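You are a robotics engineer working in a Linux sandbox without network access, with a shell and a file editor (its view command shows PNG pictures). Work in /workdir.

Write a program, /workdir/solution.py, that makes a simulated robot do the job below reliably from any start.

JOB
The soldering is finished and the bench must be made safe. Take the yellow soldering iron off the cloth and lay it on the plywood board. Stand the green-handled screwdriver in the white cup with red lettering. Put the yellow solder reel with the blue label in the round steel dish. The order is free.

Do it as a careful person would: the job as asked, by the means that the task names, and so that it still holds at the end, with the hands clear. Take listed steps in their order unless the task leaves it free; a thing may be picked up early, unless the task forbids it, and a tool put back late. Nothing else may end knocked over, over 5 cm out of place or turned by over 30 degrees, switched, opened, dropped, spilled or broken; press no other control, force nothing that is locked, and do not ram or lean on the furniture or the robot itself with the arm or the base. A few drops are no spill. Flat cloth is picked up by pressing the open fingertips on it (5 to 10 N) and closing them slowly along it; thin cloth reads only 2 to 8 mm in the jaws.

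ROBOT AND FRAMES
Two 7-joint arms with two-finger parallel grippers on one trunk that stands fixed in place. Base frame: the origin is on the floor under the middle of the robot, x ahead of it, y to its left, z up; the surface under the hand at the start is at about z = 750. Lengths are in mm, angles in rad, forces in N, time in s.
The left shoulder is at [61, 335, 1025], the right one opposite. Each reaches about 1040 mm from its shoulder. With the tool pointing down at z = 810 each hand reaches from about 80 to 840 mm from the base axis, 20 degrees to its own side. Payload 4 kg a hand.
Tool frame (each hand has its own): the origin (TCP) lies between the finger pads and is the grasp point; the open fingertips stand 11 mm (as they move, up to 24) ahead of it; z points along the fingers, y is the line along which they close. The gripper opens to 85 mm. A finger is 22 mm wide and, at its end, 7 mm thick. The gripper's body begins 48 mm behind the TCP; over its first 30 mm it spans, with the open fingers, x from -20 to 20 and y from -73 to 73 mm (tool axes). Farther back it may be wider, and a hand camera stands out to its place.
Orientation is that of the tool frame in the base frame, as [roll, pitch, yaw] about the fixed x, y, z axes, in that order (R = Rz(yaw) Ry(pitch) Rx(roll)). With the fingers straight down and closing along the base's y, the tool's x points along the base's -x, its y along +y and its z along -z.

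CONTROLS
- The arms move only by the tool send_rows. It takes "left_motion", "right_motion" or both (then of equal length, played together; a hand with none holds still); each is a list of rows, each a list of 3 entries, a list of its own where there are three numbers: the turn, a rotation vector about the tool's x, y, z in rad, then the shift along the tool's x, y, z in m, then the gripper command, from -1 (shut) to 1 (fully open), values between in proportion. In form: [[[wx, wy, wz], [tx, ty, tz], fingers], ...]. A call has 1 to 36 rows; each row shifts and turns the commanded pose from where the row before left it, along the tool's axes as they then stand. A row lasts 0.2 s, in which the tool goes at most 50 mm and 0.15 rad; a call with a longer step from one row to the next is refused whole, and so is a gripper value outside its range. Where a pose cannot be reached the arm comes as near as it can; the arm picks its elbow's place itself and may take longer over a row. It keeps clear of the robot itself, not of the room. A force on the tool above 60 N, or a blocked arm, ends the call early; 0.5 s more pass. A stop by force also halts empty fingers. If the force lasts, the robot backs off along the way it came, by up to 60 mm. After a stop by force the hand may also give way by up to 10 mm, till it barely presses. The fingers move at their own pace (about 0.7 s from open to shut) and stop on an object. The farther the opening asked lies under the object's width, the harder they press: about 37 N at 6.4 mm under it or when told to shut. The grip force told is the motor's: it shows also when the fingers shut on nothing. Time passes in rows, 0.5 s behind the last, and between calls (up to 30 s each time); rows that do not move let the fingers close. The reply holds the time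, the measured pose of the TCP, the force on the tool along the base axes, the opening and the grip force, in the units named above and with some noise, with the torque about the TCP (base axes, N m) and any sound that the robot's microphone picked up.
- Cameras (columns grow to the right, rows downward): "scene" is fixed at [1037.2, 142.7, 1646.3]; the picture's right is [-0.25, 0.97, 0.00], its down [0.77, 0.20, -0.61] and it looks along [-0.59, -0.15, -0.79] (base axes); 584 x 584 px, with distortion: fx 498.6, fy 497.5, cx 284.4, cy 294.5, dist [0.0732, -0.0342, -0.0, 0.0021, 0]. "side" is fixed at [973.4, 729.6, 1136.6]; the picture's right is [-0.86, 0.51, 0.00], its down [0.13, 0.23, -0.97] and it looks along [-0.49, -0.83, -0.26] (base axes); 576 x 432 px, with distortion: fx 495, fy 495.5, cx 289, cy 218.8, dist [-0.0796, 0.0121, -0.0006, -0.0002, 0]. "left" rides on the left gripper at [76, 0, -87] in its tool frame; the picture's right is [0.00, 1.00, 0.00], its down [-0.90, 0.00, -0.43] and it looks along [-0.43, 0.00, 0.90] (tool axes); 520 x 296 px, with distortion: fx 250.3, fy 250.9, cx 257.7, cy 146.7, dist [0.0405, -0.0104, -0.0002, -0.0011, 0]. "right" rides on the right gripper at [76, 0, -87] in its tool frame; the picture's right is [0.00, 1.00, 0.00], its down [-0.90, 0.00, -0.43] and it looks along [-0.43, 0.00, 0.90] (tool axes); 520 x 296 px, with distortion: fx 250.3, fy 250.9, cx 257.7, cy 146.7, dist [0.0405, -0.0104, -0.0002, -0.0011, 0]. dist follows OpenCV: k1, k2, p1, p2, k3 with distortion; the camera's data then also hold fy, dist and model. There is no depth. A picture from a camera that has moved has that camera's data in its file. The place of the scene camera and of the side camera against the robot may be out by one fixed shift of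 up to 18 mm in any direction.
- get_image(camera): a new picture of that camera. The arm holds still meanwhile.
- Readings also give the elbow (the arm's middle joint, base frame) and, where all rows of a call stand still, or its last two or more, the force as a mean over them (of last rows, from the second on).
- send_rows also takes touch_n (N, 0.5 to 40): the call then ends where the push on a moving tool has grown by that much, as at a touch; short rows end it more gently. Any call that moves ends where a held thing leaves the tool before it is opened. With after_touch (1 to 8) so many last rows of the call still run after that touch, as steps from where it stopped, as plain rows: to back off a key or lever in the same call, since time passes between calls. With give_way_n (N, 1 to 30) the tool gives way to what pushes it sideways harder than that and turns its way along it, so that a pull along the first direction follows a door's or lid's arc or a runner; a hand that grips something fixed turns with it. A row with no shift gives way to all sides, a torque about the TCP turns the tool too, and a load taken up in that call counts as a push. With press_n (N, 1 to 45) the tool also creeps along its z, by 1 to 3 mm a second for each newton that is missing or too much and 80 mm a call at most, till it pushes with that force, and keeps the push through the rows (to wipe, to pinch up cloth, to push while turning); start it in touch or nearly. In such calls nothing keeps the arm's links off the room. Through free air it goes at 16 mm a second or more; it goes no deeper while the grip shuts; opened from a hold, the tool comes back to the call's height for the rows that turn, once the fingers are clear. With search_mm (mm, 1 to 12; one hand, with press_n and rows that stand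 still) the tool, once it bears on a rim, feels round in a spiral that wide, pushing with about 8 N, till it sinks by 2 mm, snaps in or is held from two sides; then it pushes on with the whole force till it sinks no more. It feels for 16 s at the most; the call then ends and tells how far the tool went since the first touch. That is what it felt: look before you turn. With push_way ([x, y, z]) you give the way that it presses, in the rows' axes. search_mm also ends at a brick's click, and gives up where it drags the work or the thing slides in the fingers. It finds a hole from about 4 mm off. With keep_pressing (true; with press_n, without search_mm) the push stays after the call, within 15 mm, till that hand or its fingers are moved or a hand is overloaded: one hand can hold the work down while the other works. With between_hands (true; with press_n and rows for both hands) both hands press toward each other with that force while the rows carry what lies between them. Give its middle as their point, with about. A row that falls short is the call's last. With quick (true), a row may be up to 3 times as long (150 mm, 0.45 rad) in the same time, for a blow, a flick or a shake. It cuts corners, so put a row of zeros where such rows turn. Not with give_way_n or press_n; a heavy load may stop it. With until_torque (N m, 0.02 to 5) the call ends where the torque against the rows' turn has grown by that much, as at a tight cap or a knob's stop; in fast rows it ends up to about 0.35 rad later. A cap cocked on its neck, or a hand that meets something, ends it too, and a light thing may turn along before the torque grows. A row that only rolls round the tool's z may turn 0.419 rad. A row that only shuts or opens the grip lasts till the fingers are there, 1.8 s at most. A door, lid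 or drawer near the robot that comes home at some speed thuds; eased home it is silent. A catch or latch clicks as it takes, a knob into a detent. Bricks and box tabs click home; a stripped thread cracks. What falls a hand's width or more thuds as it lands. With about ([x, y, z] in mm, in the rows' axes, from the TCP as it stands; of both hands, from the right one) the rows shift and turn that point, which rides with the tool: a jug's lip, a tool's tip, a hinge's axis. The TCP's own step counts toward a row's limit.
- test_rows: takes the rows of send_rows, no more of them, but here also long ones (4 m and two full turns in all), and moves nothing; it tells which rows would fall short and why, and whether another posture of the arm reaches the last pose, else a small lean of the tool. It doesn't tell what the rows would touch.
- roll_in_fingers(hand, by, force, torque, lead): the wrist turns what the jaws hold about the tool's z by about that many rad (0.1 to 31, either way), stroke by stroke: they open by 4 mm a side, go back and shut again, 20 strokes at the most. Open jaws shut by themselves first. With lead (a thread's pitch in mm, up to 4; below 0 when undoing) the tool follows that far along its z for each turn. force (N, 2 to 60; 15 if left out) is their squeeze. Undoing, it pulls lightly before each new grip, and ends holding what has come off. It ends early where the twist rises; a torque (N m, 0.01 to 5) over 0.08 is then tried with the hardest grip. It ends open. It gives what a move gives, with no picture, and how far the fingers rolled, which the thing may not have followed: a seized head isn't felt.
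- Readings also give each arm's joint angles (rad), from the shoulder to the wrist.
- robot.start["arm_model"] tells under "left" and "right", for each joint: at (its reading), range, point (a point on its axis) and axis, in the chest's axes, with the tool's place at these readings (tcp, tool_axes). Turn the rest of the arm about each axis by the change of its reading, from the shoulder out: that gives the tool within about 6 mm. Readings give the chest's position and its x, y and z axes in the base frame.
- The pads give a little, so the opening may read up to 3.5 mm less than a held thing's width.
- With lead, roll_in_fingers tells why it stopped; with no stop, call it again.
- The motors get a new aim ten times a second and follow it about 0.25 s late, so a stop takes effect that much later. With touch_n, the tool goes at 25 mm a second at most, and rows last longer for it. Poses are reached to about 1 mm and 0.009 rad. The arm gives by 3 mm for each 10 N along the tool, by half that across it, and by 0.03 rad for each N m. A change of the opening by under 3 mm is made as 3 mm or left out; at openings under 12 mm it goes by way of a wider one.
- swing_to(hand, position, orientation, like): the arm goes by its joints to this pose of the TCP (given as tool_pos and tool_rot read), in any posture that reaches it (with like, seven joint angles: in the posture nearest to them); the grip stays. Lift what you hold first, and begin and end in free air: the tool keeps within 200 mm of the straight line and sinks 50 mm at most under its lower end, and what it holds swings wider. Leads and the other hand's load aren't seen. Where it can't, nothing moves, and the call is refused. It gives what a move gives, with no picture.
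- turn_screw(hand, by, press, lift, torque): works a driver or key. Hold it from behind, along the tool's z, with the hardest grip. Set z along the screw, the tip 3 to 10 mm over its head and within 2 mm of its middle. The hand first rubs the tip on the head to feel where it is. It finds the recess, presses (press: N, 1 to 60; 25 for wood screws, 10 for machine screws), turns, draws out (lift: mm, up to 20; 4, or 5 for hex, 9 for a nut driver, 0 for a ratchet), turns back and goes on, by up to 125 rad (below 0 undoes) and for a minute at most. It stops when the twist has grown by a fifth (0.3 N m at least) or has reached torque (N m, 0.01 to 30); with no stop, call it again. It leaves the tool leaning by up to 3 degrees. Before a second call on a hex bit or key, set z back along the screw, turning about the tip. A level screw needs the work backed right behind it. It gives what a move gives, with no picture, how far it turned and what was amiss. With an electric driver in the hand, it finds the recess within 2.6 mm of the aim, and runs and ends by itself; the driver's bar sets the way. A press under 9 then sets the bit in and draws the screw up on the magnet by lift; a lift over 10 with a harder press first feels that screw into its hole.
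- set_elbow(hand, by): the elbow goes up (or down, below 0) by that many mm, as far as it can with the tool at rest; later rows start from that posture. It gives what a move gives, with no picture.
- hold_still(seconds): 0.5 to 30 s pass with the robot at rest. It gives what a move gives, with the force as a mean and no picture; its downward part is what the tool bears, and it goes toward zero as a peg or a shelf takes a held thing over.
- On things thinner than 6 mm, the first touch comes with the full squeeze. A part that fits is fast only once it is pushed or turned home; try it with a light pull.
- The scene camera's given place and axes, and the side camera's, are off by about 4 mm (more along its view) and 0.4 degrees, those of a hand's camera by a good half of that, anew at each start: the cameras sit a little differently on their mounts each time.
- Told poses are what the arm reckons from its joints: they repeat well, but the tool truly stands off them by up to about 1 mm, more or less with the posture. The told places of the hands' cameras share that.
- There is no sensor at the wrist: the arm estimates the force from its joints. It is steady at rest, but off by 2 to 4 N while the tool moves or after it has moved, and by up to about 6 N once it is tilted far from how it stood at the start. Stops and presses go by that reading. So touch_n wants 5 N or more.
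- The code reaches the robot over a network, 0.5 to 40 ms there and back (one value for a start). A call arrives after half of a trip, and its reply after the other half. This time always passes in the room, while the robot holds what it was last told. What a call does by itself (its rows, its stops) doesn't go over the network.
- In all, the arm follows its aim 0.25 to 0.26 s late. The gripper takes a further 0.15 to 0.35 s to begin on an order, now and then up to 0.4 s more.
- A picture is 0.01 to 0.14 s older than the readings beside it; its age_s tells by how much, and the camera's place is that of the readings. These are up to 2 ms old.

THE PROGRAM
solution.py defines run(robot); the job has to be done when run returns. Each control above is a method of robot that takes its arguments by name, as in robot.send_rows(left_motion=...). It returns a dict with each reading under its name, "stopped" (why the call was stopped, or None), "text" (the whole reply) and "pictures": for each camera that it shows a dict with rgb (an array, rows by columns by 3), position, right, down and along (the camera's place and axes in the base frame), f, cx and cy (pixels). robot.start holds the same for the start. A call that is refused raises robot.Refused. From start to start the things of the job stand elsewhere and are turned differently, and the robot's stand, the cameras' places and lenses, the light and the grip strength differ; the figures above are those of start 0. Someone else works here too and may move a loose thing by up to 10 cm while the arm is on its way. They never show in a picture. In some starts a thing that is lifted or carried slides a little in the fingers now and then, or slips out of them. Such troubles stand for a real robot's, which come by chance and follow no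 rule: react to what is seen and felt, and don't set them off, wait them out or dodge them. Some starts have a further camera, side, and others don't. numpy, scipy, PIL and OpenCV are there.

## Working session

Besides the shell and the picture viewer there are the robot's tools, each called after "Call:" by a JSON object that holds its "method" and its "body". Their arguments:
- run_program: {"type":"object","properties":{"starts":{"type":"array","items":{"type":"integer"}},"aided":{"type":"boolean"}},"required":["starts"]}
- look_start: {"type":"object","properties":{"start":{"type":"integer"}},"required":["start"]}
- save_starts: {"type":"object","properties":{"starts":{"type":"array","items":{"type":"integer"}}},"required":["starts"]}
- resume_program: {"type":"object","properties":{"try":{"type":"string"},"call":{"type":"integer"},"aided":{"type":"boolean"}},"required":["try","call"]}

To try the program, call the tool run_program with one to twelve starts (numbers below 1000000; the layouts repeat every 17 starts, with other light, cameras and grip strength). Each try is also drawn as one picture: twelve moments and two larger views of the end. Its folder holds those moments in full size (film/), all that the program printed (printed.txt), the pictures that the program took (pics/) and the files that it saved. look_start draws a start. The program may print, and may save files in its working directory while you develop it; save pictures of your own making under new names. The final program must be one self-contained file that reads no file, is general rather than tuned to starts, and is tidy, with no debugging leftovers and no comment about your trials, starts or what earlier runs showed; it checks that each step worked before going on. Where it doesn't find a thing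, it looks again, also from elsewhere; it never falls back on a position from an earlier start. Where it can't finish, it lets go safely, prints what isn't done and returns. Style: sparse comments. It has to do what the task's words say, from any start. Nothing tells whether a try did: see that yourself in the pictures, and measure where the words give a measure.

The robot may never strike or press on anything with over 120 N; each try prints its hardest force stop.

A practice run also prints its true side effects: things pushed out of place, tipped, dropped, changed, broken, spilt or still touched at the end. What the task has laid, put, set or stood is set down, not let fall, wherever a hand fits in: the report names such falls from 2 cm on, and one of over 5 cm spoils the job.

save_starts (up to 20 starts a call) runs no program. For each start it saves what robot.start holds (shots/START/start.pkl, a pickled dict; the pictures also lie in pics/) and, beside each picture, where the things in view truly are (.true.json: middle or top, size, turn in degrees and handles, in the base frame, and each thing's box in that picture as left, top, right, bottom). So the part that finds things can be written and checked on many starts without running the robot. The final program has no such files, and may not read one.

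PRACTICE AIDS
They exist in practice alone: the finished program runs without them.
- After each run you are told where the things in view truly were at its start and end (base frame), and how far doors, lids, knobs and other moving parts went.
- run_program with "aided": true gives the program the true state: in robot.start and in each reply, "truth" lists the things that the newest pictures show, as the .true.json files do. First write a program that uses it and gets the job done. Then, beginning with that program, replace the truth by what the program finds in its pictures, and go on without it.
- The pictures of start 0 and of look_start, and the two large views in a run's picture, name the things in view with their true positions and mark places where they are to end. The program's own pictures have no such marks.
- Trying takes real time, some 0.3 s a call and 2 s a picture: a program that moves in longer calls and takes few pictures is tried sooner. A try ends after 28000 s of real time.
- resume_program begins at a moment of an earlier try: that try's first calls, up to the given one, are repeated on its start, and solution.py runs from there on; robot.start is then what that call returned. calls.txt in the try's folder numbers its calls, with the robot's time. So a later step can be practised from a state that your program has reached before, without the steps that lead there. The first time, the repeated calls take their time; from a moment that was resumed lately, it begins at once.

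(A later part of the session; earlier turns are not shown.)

Call:
{"method": "run_program", "body": {"starts": [88,89,90,91,92,93,94,95,96,97,98,99]}}

```text
start 88: the program ran to its end; ended at 237 s after 124 calls; force stops 0; side effects: none; picture: runs/040_start88/film.png
truly, at the start (base frame, mm): soldering iron middle [804.0, 115.0, 762.0], turned 90.0 degrees; plywood work board middle [644.0, 30.0, 761.0], turned 90.0 degrees; green screwdriver middle [345.0, -63.0, 756.0], turned 73.0 degrees; white tool cup middle [263.0, -218.0, 803.0], turned -72.0 degrees; solder reel middle [275.0, 245.0, 763.0], turned 59.0 degrees; steel parts dish middle [374.0, 136.0, 757.0], turned 62.0 degrees; red screwdriver middle [525.0, 225.0, 756.0], turned 160.0 degrees; black board brush middle [505.0, 65.0, 758.0], turned 87.0 degrees; steel tweezers middle [514.0, -110.0, 754.0], turned 93.0 degrees; red glue box middle [625.0, 410.0, 810.0], turned 95.0 degrees; tweezers leg middle [520.0, -120.0, 754.0], turned to -0.0 degrees (shut 0.0, open 5.0)
truly, at the end (base frame, mm): soldering iron middle [648.0, 25.0, 778.0], turned 90.0 degrees; plywood work board middle [644.0, 30.0, 761.0], turned 90.0 degrees; green screwdriver middle [243.0, -229.0, 808.0], turned 21.0 degrees; white tool cup middle [263.0, -218.0, 803.0], turned -72.0 degrees; solder reel middle [388.0, 129.0, 768.0], turned 60.0 degrees; steel parts dish middle [375.0, 136.0, 757.0], turned 62.0 degrees; dark phone mid-frame middle [300.0, 450.0, 753.0], turned 90.0 degrees; flux tin middle [330.0, -350.0, 760.0], turned 90.0 degrees; white adaptor box middle [515.0, -600.0, 780.0], turned 86.0 degrees; red glue box middle [625.0, 410.0, 810.0], turned 95.0 degrees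; pale phone mid-frame middle [540.0, -330.0, 753.0], turned 95.0 degrees
truly, parts that move: tweezers leg turns from 0 (shut) to 5 (open) degrees: -0 at the start, -0 to -0 on the way, -0 at the end
put_reel: the reel has moved
All three things are in their places.

start 89: the program ran to its end; ended at 244 s after 129 calls; force stops 0; side effects: none; picture: runs/040_start89/film.png
truly, at the start (base frame, mm): soldering iron middle [804.0, 115.0, 762.0], turned 90.0 degrees; plywood work board middle [644.0, 30.0, 761.0], turned 90.0 degrees; green screwdriver middle [355.0, -27.0, 756.0], turned 97.0 degrees; white tool cup middle [335.0, -177.0, 803.0], turned -102.0 degrees; solder reel middle [260.0, 195.0, 763.0], turned 7.0 degrees; steel parts dish middle [446.0, -84.0, 757.0], turned -72.0 degrees; black board brush middle [505.0, 65.0, 758.0], turned 87.0 degrees; red screwdriver middle [525.0, 225.0, 756.0], turned 160.0 degrees; steel tweezers middle [514.0, -110.0, 754.0], turned 93.0 degrees; tweezers leg middle [520.0, -120.0, 754.0], turned to -0.0 degrees (shut 0.0, open 5.0); red glue box middle [625.0, 410.0, 810.0], turned 95.0 degrees
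truly, at the end (base frame, mm): soldering iron middle [642.0, 23.0, 778.0], turned 91.0 degrees; plywood work board middle [644.0, 30.0, 761.0], turned 90.0 degrees; green screwdriver middle [314.0, -156.0, 809.0], turned -33.0 degrees; white tool cup middle [335.0, -177.0, 803.0], turned -102.0 degrees; solder reel middle [443.0, -99.0, 768.0], turned -8.0 degrees; steel parts dish middle [446.0, -84.0, 757.0], turned -72.0 degrees; dark phone mid-frame middle [300.0, 450.0, 753.0], turned 90.0 degrees; flux tin middle [330.0, -350.0, 760.0], turned 90.0 degrees; white adaptor box middle [515.0, -600.0, 780.0], turned 86.0 degrees; red glue box middle [625.0, 410.0, 810.0], turned 95.0 degrees; pale phone mid-frame middle [540.0, -330.0, 753.0], turned 95.0 degrees
truly, parts that move: tweezers leg turns from 0 (shut) to 5 (open) degrees: -0 at the start, -0 to -0 on the way, -0 at the end
stand_screwdriver: it slipped out of the fingers
All three things are in their places.

start 90: the program ran to its end; ended at 206 s after 95 calls; force stops 0; side effects: none; picture: runs/040_start90/film.png
truly, at the start (base frame, mm): soldering iron middle [804.0, 165.0, 762.0], turned 90.0 degrees; plywood work board middle [644.0, 80.0, 761.0], turned 90.0 degrees; green screwdriver middle [344.0, 174.0, 756.0], turned 106.0 degrees; white tool cup middle [272.0, -30.0, 803.0], turned 116.0 degrees; solder reel middle [283.0, 293.0, 763.0], turned 34.0 degrees; steel parts dish middle [394.0, 393.0, 757.0], turned -32.0 degrees; red glue box middle [625.0, 460.0, 810.0], turned 95.0 degrees; red screwdriver middle [525.0, 275.0, 756.0], turned 160.0 degrees; steel tweezers middle [514.0, -60.0, 754.0], turned 93.0 degrees; tweezers leg middle [520.0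, -70.0, 754.0], turned to -0.0 degrees (shut 0.0, open 5.0); dark phone mid-frame middle [300.0, 500.0, 753.0], turned 90.0 degrees; black board brush middle [505.0, 115.0, 758.0], turned 87.0 degrees; red tool kit box middle [640.0, 452.0, 771.0], turned 84.0 degrees
truly, at the end (base frame, mm): soldering iron middle [643.0, 70.0, 778.0], turned 91.0 degrees; plywood work board middle [644.0, 80.0, 761.0], turned 90.0 degrees; green screwdriver middle [248.0, -14.0, 809.0], turned -20.0 degrees; white tool cup middle [272.0, -30.0, 803.0], turned 117.0 degrees; solder reel middle [395.0, 380.0, 768.0], turned 4.0 degrees; steel parts dish middle [394.0, 395.0, 757.0], turned -32.0 degrees; dark phone mid-frame middle [300.0, 500.0, 753.0], turned 90.0 degrees; white adaptor box middle [515.0, -550.0, 780.0], turned 86.0 degrees; flux tin middle [330.0, -300.0, 760.0], turned 90.0 degrees; red glue box middle [625.0, 460.0, 810.0], turned 95.0 degrees
truly, parts that move: tweezers leg turns from 0 (shut) to 5 (open) degrees: -0 at the start, -0 to -0 on the way, -0 at the end
All three things are in their places.

start 91: the program ran to its end; ended at 220 s after 109 calls; force stops 0; side effects: none; picture: runs/040_start91/film.png
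truly, at the start (base frame, mm): soldering iron middle [804.0, 115.0, 762.0], turned 90.0 degrees; plywood work board middle [644.0, 30.0, 761.0], turned 90.0 degrees; green screwdriver middle [372.0, 158.0, 756.0], turned 175.0 degrees; white tool cup middle [293.0, -241.0, 803.0], turned -104.0 degrees; solder reel middle [271.0, 94.0, 763.0], turned -86.0 degrees; steel parts dish middle [390.0, 34.0, 757.0], turned 70.0 degrees; red screwdriver middle [525.0, 225.0, 756.0], turned 160.0 degrees; black board brush middle [505.0, 65.0, 758.0], turned 87.0 degrees; steel tweezers middle [514.0, -110.0, 754.0], turned 93.0 degrees; tweezers leg middle [520.0, -120.0, 754.0], turned to -0.0 degrees (shut 0.0, open 5.0)
truly, at the end (base frame, mm): soldering iron middle [641.0, 26.0, 778.0], turned 94.0 degrees; plywood work board middle [644.0, 30.0, 761.0], turned 90.0 degrees; green screwdriver middle [297.0, -269.0, 809.0], turned 111.0 degrees; white tool cup middle [293.0, -241.0, 803.0], turned -103.0 degrees; solder reel middle [373.0, 38.0, 768.0], turned -100.0 degrees; steel parts dish middle [388.0, 36.0, 757.0], turned 69.0 degrees; dark phone mid-frame middle [300.0, 450.0, 753.0], turned 90.0 degrees; flux tin middle [330.0, -350.0, 760.0], turned 90.0 degrees; white adaptor box middle [515.0, -600.0, 780.0], turned 86.0 degrees; red glue box middle [625.0, 410.0, 810.0], turned 95.0 degrees; pale phone mid-frame middle [540.0, -330.0, 753.0], turned 95.0 degrees
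truly, parts that move: tweezers leg turns from 0 (shut) to 5 (open) degrees: -0 at the start, -0 to -0 on the way, -0 at the end
All three things are in their places.

start 92: the program ran to its end; ended at 228 s after 114 calls; force stops 0; side effects: none; picture: runs/040_start92/film.png
truly, at the start (base frame, mm): soldering iron middle [804.0, 115.0, 762.0], turned 90.0 degrees; plywood work board middle [644.0, 30.0, 761.0], turned 90.0 degrees; green screwdriver middle [283.0, -217.0, 756.0], turned -150.0 degrees; white tool cup middle [391.0, -113.0, 803.0], turned 90.0 degrees; solder reel middle [372.0, 243.0, 763.0], turned -126.0 degrees; steel parts dish middle [355.0, 141.0, 757.0], turned -172.0 degrees; steel tweezers middle [514.0, -110.0, 754.0], turned 93.0 degrees; tweezers leg middle [520.0, -120.0, 754.0], turned to -0.0 degrees (shut 0.0, open 5.0); red screwdriver middle [525.0, 225.0, 756.0], turned 160.0 degrees; black board brush middle [505.0, 65.0, 758.0], turned 87.0 degrees; pale phone mid-frame middle [540.0, -330.0, 753.0], turned 95.0 degrees; flux tin middle [330.0, -350.0, 760.0], turned 90.0 degrees; iron stand middle [733.0, -153.0, 792.0], turned 90.0 degrees; red glue box middle [625.0, 410.0, 810.0], turned 95.0 degrees; brass wool middle [739.0, -153.0, 764.0], turned 90.0 degrees
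truly, at the end (base frame, mm): soldering iron middle [637.0, 22.0, 777.0], turned 93.0 degrees; plywood work board middle [644.0, 30.0, 761.0], turned 90.0 degrees; green screwdriver middle [369.0, -134.0, 809.0], turned 42.0 degrees; white tool cup middle [391.0, -113.0, 803.0], turned 90.0 degrees; solder reel middle [343.0, 150.0, 768.0], turned -127.0 degrees; steel parts dish middle [355.0, 141.0, 757.0], turned -172.0 degrees; dark phone mid-frame middle [300.0, 450.0, 753.0], turned 90.0 degrees; flux tin middle [330.0, -350.0, 760.0], turned 90.0 degrees; white adaptor box middle [515.0, -600.0, 780.0], turned 86.0 degrees; red glue box middle [625.0, 410.0, 810.0], turned 95.0 degrees; pale phone mid-frame middle [540.0, -330.0, 753.0], turned 95.0 degrees
truly, parts that move: tweezers leg turns from 0 (shut) to 5 (open) degrees: -0 at the start, -0 to -0 on the way, -0 at the end
All three things are in their places.

start 93: the program ran to its end; ended at 275 s after 144 calls; force stops 0; side effects: none; picture: runs/040_start93/film.png
truly, at the start (base frame, mm): soldering iron middle [804.0, 115.0, 762.0], turned 90.0 degrees; plywood work board middle [644.0, 30.0, 761.0], turned 90.0 degrees; green screwdriver middle [272.0, 56.0, 756.0], turned 145.0 degrees; white tool cup middle [329.0, -115.0, 803.0], turned -41.0 degrees; solder reel middle [406.0, 405.0, 763.0], turned 176.0 degrees; steel parts dish middle [373.0, 13.0, 757.0], turned -81.0 degrees; steel tweezers middle [514.0, -110.0, 754.0], turned 93.0 degrees; tweezers leg middle [520.0, -120.0, 754.0], turned to -0.0 degrees (shut 0.0, open 5.0); pale phone mid-frame middle [540.0, -330.0, 753.0], turned 95.0 degrees; flux tin middle [330.0, -350.0, 760.0],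 turned 90.0 degrees; black board brush middle [505.0, 65.0, 758.0], turned 87.0 degrees; iron stand middle [733.0, -153.0, 792.0], turned 90.0 degrees; red screwdriver middle [525.0, 225.0, 756.0], turned 160.0 degrees
truly, at the end (base frame, mm): soldering iron middle [639.0, 25.0, 777.0], turned 95.0 degrees; plywood work board middle [644.0, 30.0, 761.0], turned 90.0 degrees; green screwdriver middle [307.0, -95.0, 809.0], turned -36.0 degrees; white tool cup middle [329.0, -115.0, 803.0], turned -41.0 degrees; solder reel middle [387.0, 15.0, 768.0], turned 94.0 degrees; steel parts dish middle [372.0, 14.0, 757.0], turned -81.0 degrees; dark phone mid-frame middle [300.0, 450.0, 753.0], turned 90.0 degrees; flux tin middle [330.0, -350.0, 760.0], turned 90.0 degrees; white adaptor box middle [515.0, -600.0, 780.0], turned 86.0 degrees; red glue box middle [625.0, 410.0, 810.0], turned 95.0 degrees; pale phone mid-frame middle [540.0, -330.0, 753.0], turned 95.0 degrees
truly, parts that move: tweezers leg turns from 0 (shut) to 5 (open) degrees: -0 at the start, -0 to -0 on the way, -0 at the end
lay_iron: it slipped out of the fingers
put_reel: the reel has moved
All three things are in their places.

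start 94: the program ran to its end; ended at 216 s after 105 calls; force stops 0; side effects: none; picture: runs/040_start94/film.png
truly, at the start (base frame, mm): soldering iron middle [804.0, 165.0, 762.0], turned 90.0 degrees; plywood work board middle [644.0, 80.0, 761.0], turned 90.0 degrees; green screwdriver middle [442.0, -166.0, 756.0], turned -117.0 degrees; white tool cup middle [276.0, -88.0, 803.0], turned 52.0 degrees; solder reel middle [396.0, 338.0, 763.0], turned 176.0 degrees; steel parts dish middle [333.0, 184.0, 757.0], turned -86.0 degrees; black board brush middle [505.0, 115.0, 758.0], turned 87.0 degrees; red screwdriver middle [525.0, 275.0, 756.0], turned 160.0 degrees; steel tweezers middle [514.0, -60.0, 754.0], turned 93.0 degrees; tweezers leg middle [520.0, -70.0, 754.0], turned to -0.0 degrees (shut 0.0, open 5.0); flux tin middle [330.0, -300.0, 760.0], turned 90.0 degrees
truly, at the end (base frame, mm): soldering iron middle [642.0, 75.0, 778.0], turned 91.0 degrees; plywood work board middle [644.0, 80.0, 761.0], turned 90.0 degrees; green screwdriver middle [249.0, -102.0, 809.0], turned 26.0 degrees; white tool cup middle [276.0, -88.0, 803.0], turned 52.0 degrees; solder reel middle [340.0, 197.0, 768.0], turned 148.0 degrees; steel parts dish middle [333.0, 184.0, 757.0], turned -86.0 degrees; dark phone mid-frame middle [300.0, 500.0, 753.0], turned 90.0 degrees; white adaptor box middle [515.0, -550.0, 780.0], turned 86.0 degrees; flux tin middle [330.0, -300.0, 760.0], turned 90.0 degrees; red glue box middle [625.0, 460.0, 810.0], turned 95.0 degrees
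truly, parts that move: tweezers leg turns from 0 (shut) to 5 (open) degrees: -0 at the start, -0 to -0 on the way, -0 at the end
put_reel: the reel has moved
All three things are in their places.

start 95: the program ran to its end; ended at 191 s after 92 calls; force stops 0; side effects: none; picture: runs/040_start95/film.png
truly, at the start (base frame, mm): soldering iron middle [854.0, 115.0, 762.0], turned 90.0 degrees; plywood work board middle [694.0, 30.0, 761.0], turned 90.0 degrees; green screwdriver middle [334.0, 21.0, 756.0], turned 117.0 degrees; white tool cup middle [427.0, -227.0, 803.0], turned -30.0 degrees; solder reel middle [343.0, 141.0, 763.0], turned -117.0 degrees; steel parts dish middle [398.0, -90.0, 757.0], turned 105.0 degrees; steel tweezers middle [564.0, -110.0, 754.0], turned 93.0 degrees; tweezers leg middle [570.0, -120.0, 754.0], turned to -0.0 degrees (shut 0.0, open 5.0); flux tin middle [380.0, -350.0, 760.0], turned 90.0 degrees; black board brush middle [555.0, 65.0, 758.0], turned 87.0 degrees; red screwdriver middle [575.0, 225.0, 756.0], turned 160.0 degrees; pale phone mid-frame middle [590.0, -330.0, 753.0], turned 95.0 degrees
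truly, at the end (base frame, mm): soldering iron middle [691.0, 23.0, 778.0], turned 93.0 degrees; plywood work board middle [694.0, 30.0, 761.0], turned 90.0 degrees; green screwdriver middle [414.0, -200.0, 809.0], turned -71.0 degrees; white tool cup middle [427.0, -227.0, 803.0], turned -30.0 degrees; solder reel middle [383.0, -82.0, 768.0], turned -117.0 degrees; steel parts dish middle [397.0, -89.0, 757.0], turned 105.0 degrees; dark phone mid-frame middle [350.0, 450.0, 753.0], turned 90.0 degrees; flux tin middle [380.0, -350.0, 760.0], turned 90.0 degrees; white adaptor box middle [565.0, -600.0, 780.0], turned 86.0 degrees
truly, parts that move: tweezers leg turns from 0 (shut) to 5 (open) degrees: -0 at the start, -0 to -0 on the way, -0 at the end
All three things are in their places.

start 96: the program ran to its end; ended at 221 s after 109 calls; force stops 0; side effects: none; picture: runs/040_start96/film.png
truly, at the start (base frame, mm): soldering iron middle [804.0, 115.0, 762.0], turned 90.0 degrees; plywood work board middle [644.0, 30.0, 761.0], turned 90.0 degrees; green screwdriver middle [373.0, 50.0, 756.0], turned -88.0 degrees; white tool cup middle [336.0, -185.0, 803.0], turned -101.0 degrees; solder reel middle [253.0, 119.0, 763.0], turned 20.0 degrees; steel parts dish middle [280.0, -65.0, 757.0], turned 48.0 degrees; red screwdriver middle [525.0, 225.0, 756.0], turned 160.0 degrees; red glue box middle [625.0, 410.0, 810.0], turned 95.0 degrees; steel tweezers middle [514.0, -110.0, 754.0], turned 93.0 degrees; tweezers leg middle [520.0, -120.0, 754.0], turned to -0.0 degrees (shut 0.0, open 5.0); black board brush middle [505.0, 65.0, 758.0], turned 87.0 degrees; red tool kit box middle [640.0, 402.0, 771.0], turned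 84.0 degrees; dark phone mid-frame middle [300.0, 450.0, 753.0], turned 90.0 degrees; pale phone mid-frame middle [540.0, -330.0, 753.0], turned 95.0 degrees; flux tin middle [330.0, -350.0, 760.0], turned 90.0 degrees; white usb cable middle [674.0, 440.0, 754.0]
truly, at the end (base frame, mm): soldering iron middle [645.0, 29.0, 778.0], turned 91.0 degrees; plywood work board middle [644.0, 30.0, 761.0], turned 90.0 degrees; green screwdriver middle [317.0, -160.0, 809.0], turned -39.0 degrees; white tool cup middle [336.0, -185.0, 803.0], turned -101.0 degrees; solder reel middle [287.0, -77.0, 768.0], turned 31.0 degrees; steel parts dish middle [279.0, -64.0, 757.0], turned 48.0 degrees; dark phone mid-frame middle [300.0, 450.0, 753.0], turned 90.0 degrees; flux tin middle [330.0, -350.0, 760.0], turned 90.0 degrees; white adaptor box middle [515.0, -600.0, 780.0], turned 86.0 degrees; red glue box middle [625.0, 410.0, 810.0], turned 95.0 degrees; pale phone mid-frame middle [540.0, -330.0, 753.0], turned 95.0 degrees
truly, parts that move: tweezers leg turns from 0 (shut) to 5 (open) degrees: -0 at the start, -0 to -0 on the way, -0 at the end
All three things are in their places.

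start 97: the program ran to its end; ended at 298 s after 156 calls; force stops 0; side effects: none; picture: runs/040_start97/film.png
truly, at the start (base frame, mm): soldering iron middle [804.0, 165.0, 762.0], turned 90.0 degrees; plywood work board middle [644.0, 80.0, 761.0], turned 90.0 degrees; green screwdriver middle [456.0, -134.0, 756.0], turned 70.0 degrees; white tool cup middle [310.0, -101.0, 803.0], turned -117.0 degrees; solder reel middle [249.0, 176.0, 763.0], turned 138.0 degrees; steel parts dish middle [429.0, 361.0, 757.0], turned 131.0 degrees; steel tweezers middle [514.0, -60.0, 754.0], turned 93.0 degrees; red screwdriver middle [525.0, 275.0, 756.0], turned 160.0 degrees; tweezers leg middle [520.0, -70.0, 754.0], turned to -0.0 degrees (shut 0.0, open 5.0); red glue box middle [625.0, 460.0, 810.0], turned 95.0 degrees; black board brush middle [505.0, 115.0, 758.0], turned 87.0 degrees; pale phone mid-frame middle [540.0, -280.0, 753.0], turned 95.0 degrees; flux tin middle [330.0, -300.0, 760.0], turned 90.0 degrees; red tool kit box middle [640.0, 452.0, 771.0], turned 84.0 degrees; dark phone mid-frame middle [300.0, 500.0, 753.0], turned 90.0 degrees; iron stand middle [733.0, -103.0, 792.0], turned 90.0 degrees
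truly, at the end (base frame, mm): soldering iron middle [642.0, 72.0, 778.0], turned 91.0 degrees; plywood work board middle [644.0, 80.0, 761.0], turned 90.0 degrees; green screwdriver middle [282.0, -114.0, 809.0], turned 17.0 degrees; white tool cup middle [310.0, -101.0, 803.0], turned -117.0 degrees; solder reel middle [442.0, 362.0, 768.0], turned 81.0 degrees; steel parts dish middle [427.0, 364.0, 757.0], turned 131.0 degrees; dark phone mid-frame middle [300.0, 500.0, 753.0], turned 90.0 degrees; white adaptor box middle [515.0, -550.0, 780.0], turned 86.0 degrees; flux tin middle [330.0, -300.0, 760.0], turned 90.0 degrees; red glue box middle [625.0, 460.0, 810.0], turned 95.0 degrees
truly, parts that move: tweezers leg turns from 0 (shut) to 5 (open) degrees: -0 at the start, -0 to -0 on the way, -0 at the end
stand_screwdriver: it slipped out of the fingers
All three things are in their places.

start 98: the program ran to its end; ended at 236 s after 119 calls; force stops 0; side effects: none; picture: runs/040_start98/film.png
truly, at the start (base frame, mm): soldering iron middle [804.0, 165.0, 762.0], turned 90.0 degrees; plywood work board middle [644.0, 80.0, 761.0], turned 90.0 degrees; green screwdriver middle [255.0, 131.0, 756.0], turned 124.0 degrees; white tool cup middle [259.0, -21.0, 803.0], turned -117.0 degrees; solder reel middle [448.0, 517.0, 763.0], turned 168.0 degrees; steel parts dish middle [291.0, 307.0, 757.0], turned -24.0 degrees; steel tweezers middle [514.0, -60.0, 754.0], turned 93.0 degrees; tweezers leg middle [520.0, -70.0, 754.0], turned to -0.0 degrees (shut 0.0, open 5.0); black board brush middle [505.0, 115.0, 758.0], turned 87.0 degrees; red glue box middle [625.0, 460.0, 810.0], turned 95.0 degrees; red screwdriver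 middle [525.0, 275.0, 756.0], turned 160.0 degrees; dark phone mid-frame middle [300.0, 500.0, 753.0], turned 90.0 degrees; flux tin middle [330.0, -300.0, 760.0], turned 90.0 degrees
truly, at the end (base frame, mm): soldering iron middle [642.0, 74.0, 778.0], turned 91.0 degrees; plywood work board middle [644.0, 80.0, 761.0], turned 90.0 degrees; green screwdriver middle [233.0, -5.0, 809.0], turned -28.0 degrees; white tool cup middle [259.0, -21.0, 803.0], turned -117.0 degrees; solder reel middle [279.0, 315.0, 768.0], turned -127.0 degrees; steel parts dish middle [291.0, 306.0, 757.0], turned -24.0 degrees; dark phone mid-frame middle [300.0, 500.0, 753.0], turned 90.0 degrees; white adaptor box middle [515.0, -550.0, 780.0], turned 86.0 degrees; flux tin middle [330.0, -300.0, 760.0], turned 90.0 degrees; red glue box middle [625.0, 460.0, 810.0], turned 95.0 degrees
truly, parts that move: tweezers leg turns from 0 (shut) to 5 (open) degrees: -0 at the start, -0 to -0 on the way, -0 at the end
put_reel: the reel has moved
All three things are in their places.

start 99: the program ran to its end; ended at 209 s after 103 calls; force stops 0; side effects: none; picture: runs/040_start99/film.png
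truly, at the start (base frame, mm): soldering iron middle [804.0, 115.0, 762.0], turned 90.0 degrees; plywood work board middle [644.0, 30.0, 761.0], turned 90.0 degrees; green screwdriver middle [442.0, -189.0, 756.0], turned -83.0 degrees; white tool cup middle [263.0, -123.0, 803.0], turned 94.0 degrees; solder reel middle [279.0, 174.0, 763.0], turned 160.0 degrees; steel parts dish middle [413.0, 225.0, 757.0], turned -103.0 degrees; steel tweezers middle [514.0, -110.0, 754.0], turned 93.0 degrees; tweezers leg middle [520.0, -120.0, 754.0], turned to -0.0 degrees (shut 0.0, open 5.0); red screwdriver middle [525.0, 225.0, 756.0], turned 160.0 degrees; black board brush middle [505.0, 65.0, 758.0], turned 87.0 degrees; pale phone mid-frame middle [540.0, -330.0, 753.0], turned 95.0 degrees; red glue box middle [625.0, 410.0, 810.0], turned 95.0 degrees; iron stand middle [733.0, -153.0, 792.0], turned 90.0 degrees; flux tin middle [330.0, -350.0, 760.0], turned 90.0 degrees
truly, at the end (base frame, mm): soldering iron middle [642.0, 26.0, 778.0], turned 90.0 degrees; plywood work board middle [644.0, 30.0, 761.0], turned 90.0 degrees; green screwdriver middle [236.0, -140.0, 810.0], turned 37.0 degrees; white tool cup middle [263.0, -123.0, 803.0], turned 94.0 degrees; solder reel middle [418.0, 239.0, 768.0], turned 160.0 degrees; steel parts dish middle [412.0, 225.0, 757.0], turned -103.0 degrees; dark phone mid-frame middle [300.0, 450.0, 753.0], turned 90.0 degrees; flux tin middle [330.0, -350.0, 760.0], turned 90.0 degrees; white adaptor box middle [515.0, -600.0, 780.0], turned 86.0 degrees; red glue box middle [625.0, 410.0, 810.0], turned 95.0 degrees; pale phone mid-frame middle [540.0, -330.0, 753.0], turned 95.0 degrees
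truly, parts that move: tweezers leg turns from 0 (shut) to 5 (open) degrees: -0 at the start, -0 to -0 on the way, -0 at the end; counter drawer slides from 0 (shut) to 250 (open) mm: 0 at the start, 0 to 0 on the way, 0 at the end
stand_screwdriver: the screwdriver has moved
All three things are in their places.
```

```bash
cd /workdir && cp solution.py dev/final_v2.py && md5sum solution.py runs/040_start99/solution.py && python3 - <<'EOF'
import cv2,glob,numpy as np
ims=[]
for n in range(88,100):
    im=cv2.imread(sorted(glob.glob(f'runs/040_start{n}/film/*.png'))[-1]); h,w=im.shape[:2]
    c=cv2.resize(im[int(h*.32):int(h*.85),int(w*.15):int(w*.9)],(460,325),interpolation=cv2.INTER_CUBIC)
    cv2.putText(c,str(n),(5,20),0,0.7,(0,255,255),2); ims.append(c)
cv2.imwrite('viz/ends.png',np.vstack([np.hstack(ims[i:i+4]) for i in (0,4,8)]))
EOF
```

```text
7aa74497b7e1e4a0663de5ccab14bcfc  solution.py
7aa74497b7e1e4a0663de5ccab14bcfc  runs/040_start99/solution.py
```

View /workdir/viz/ends.png

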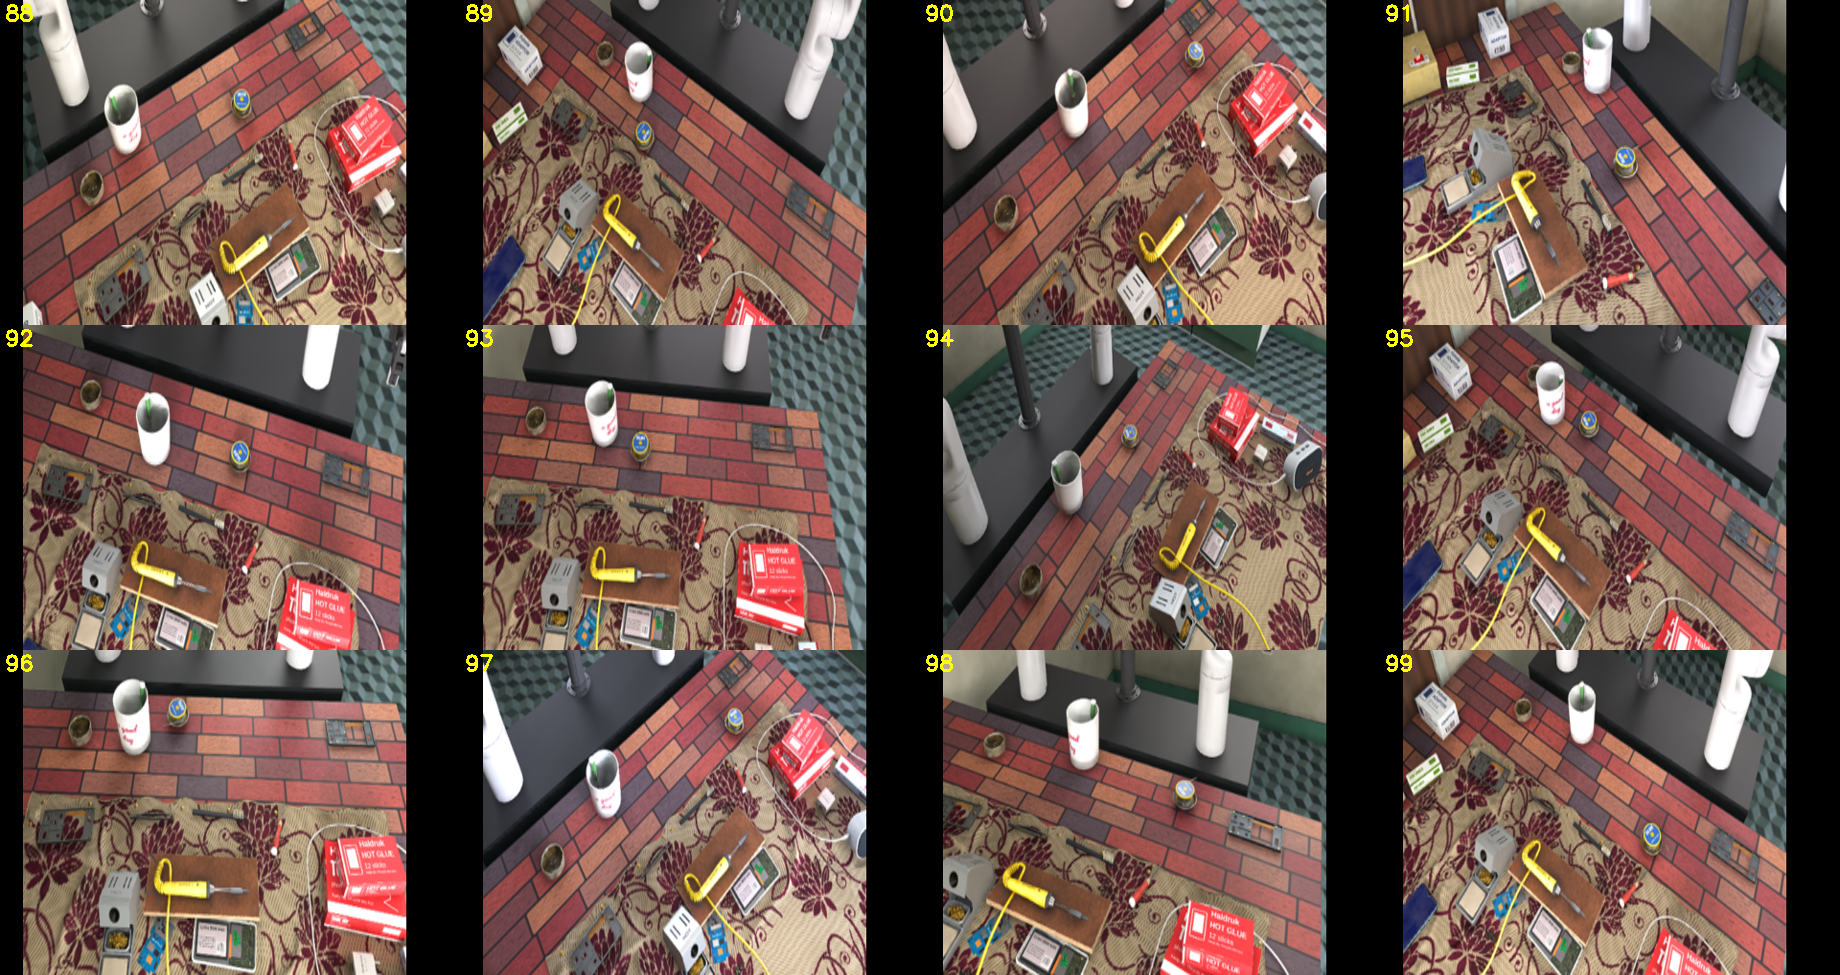

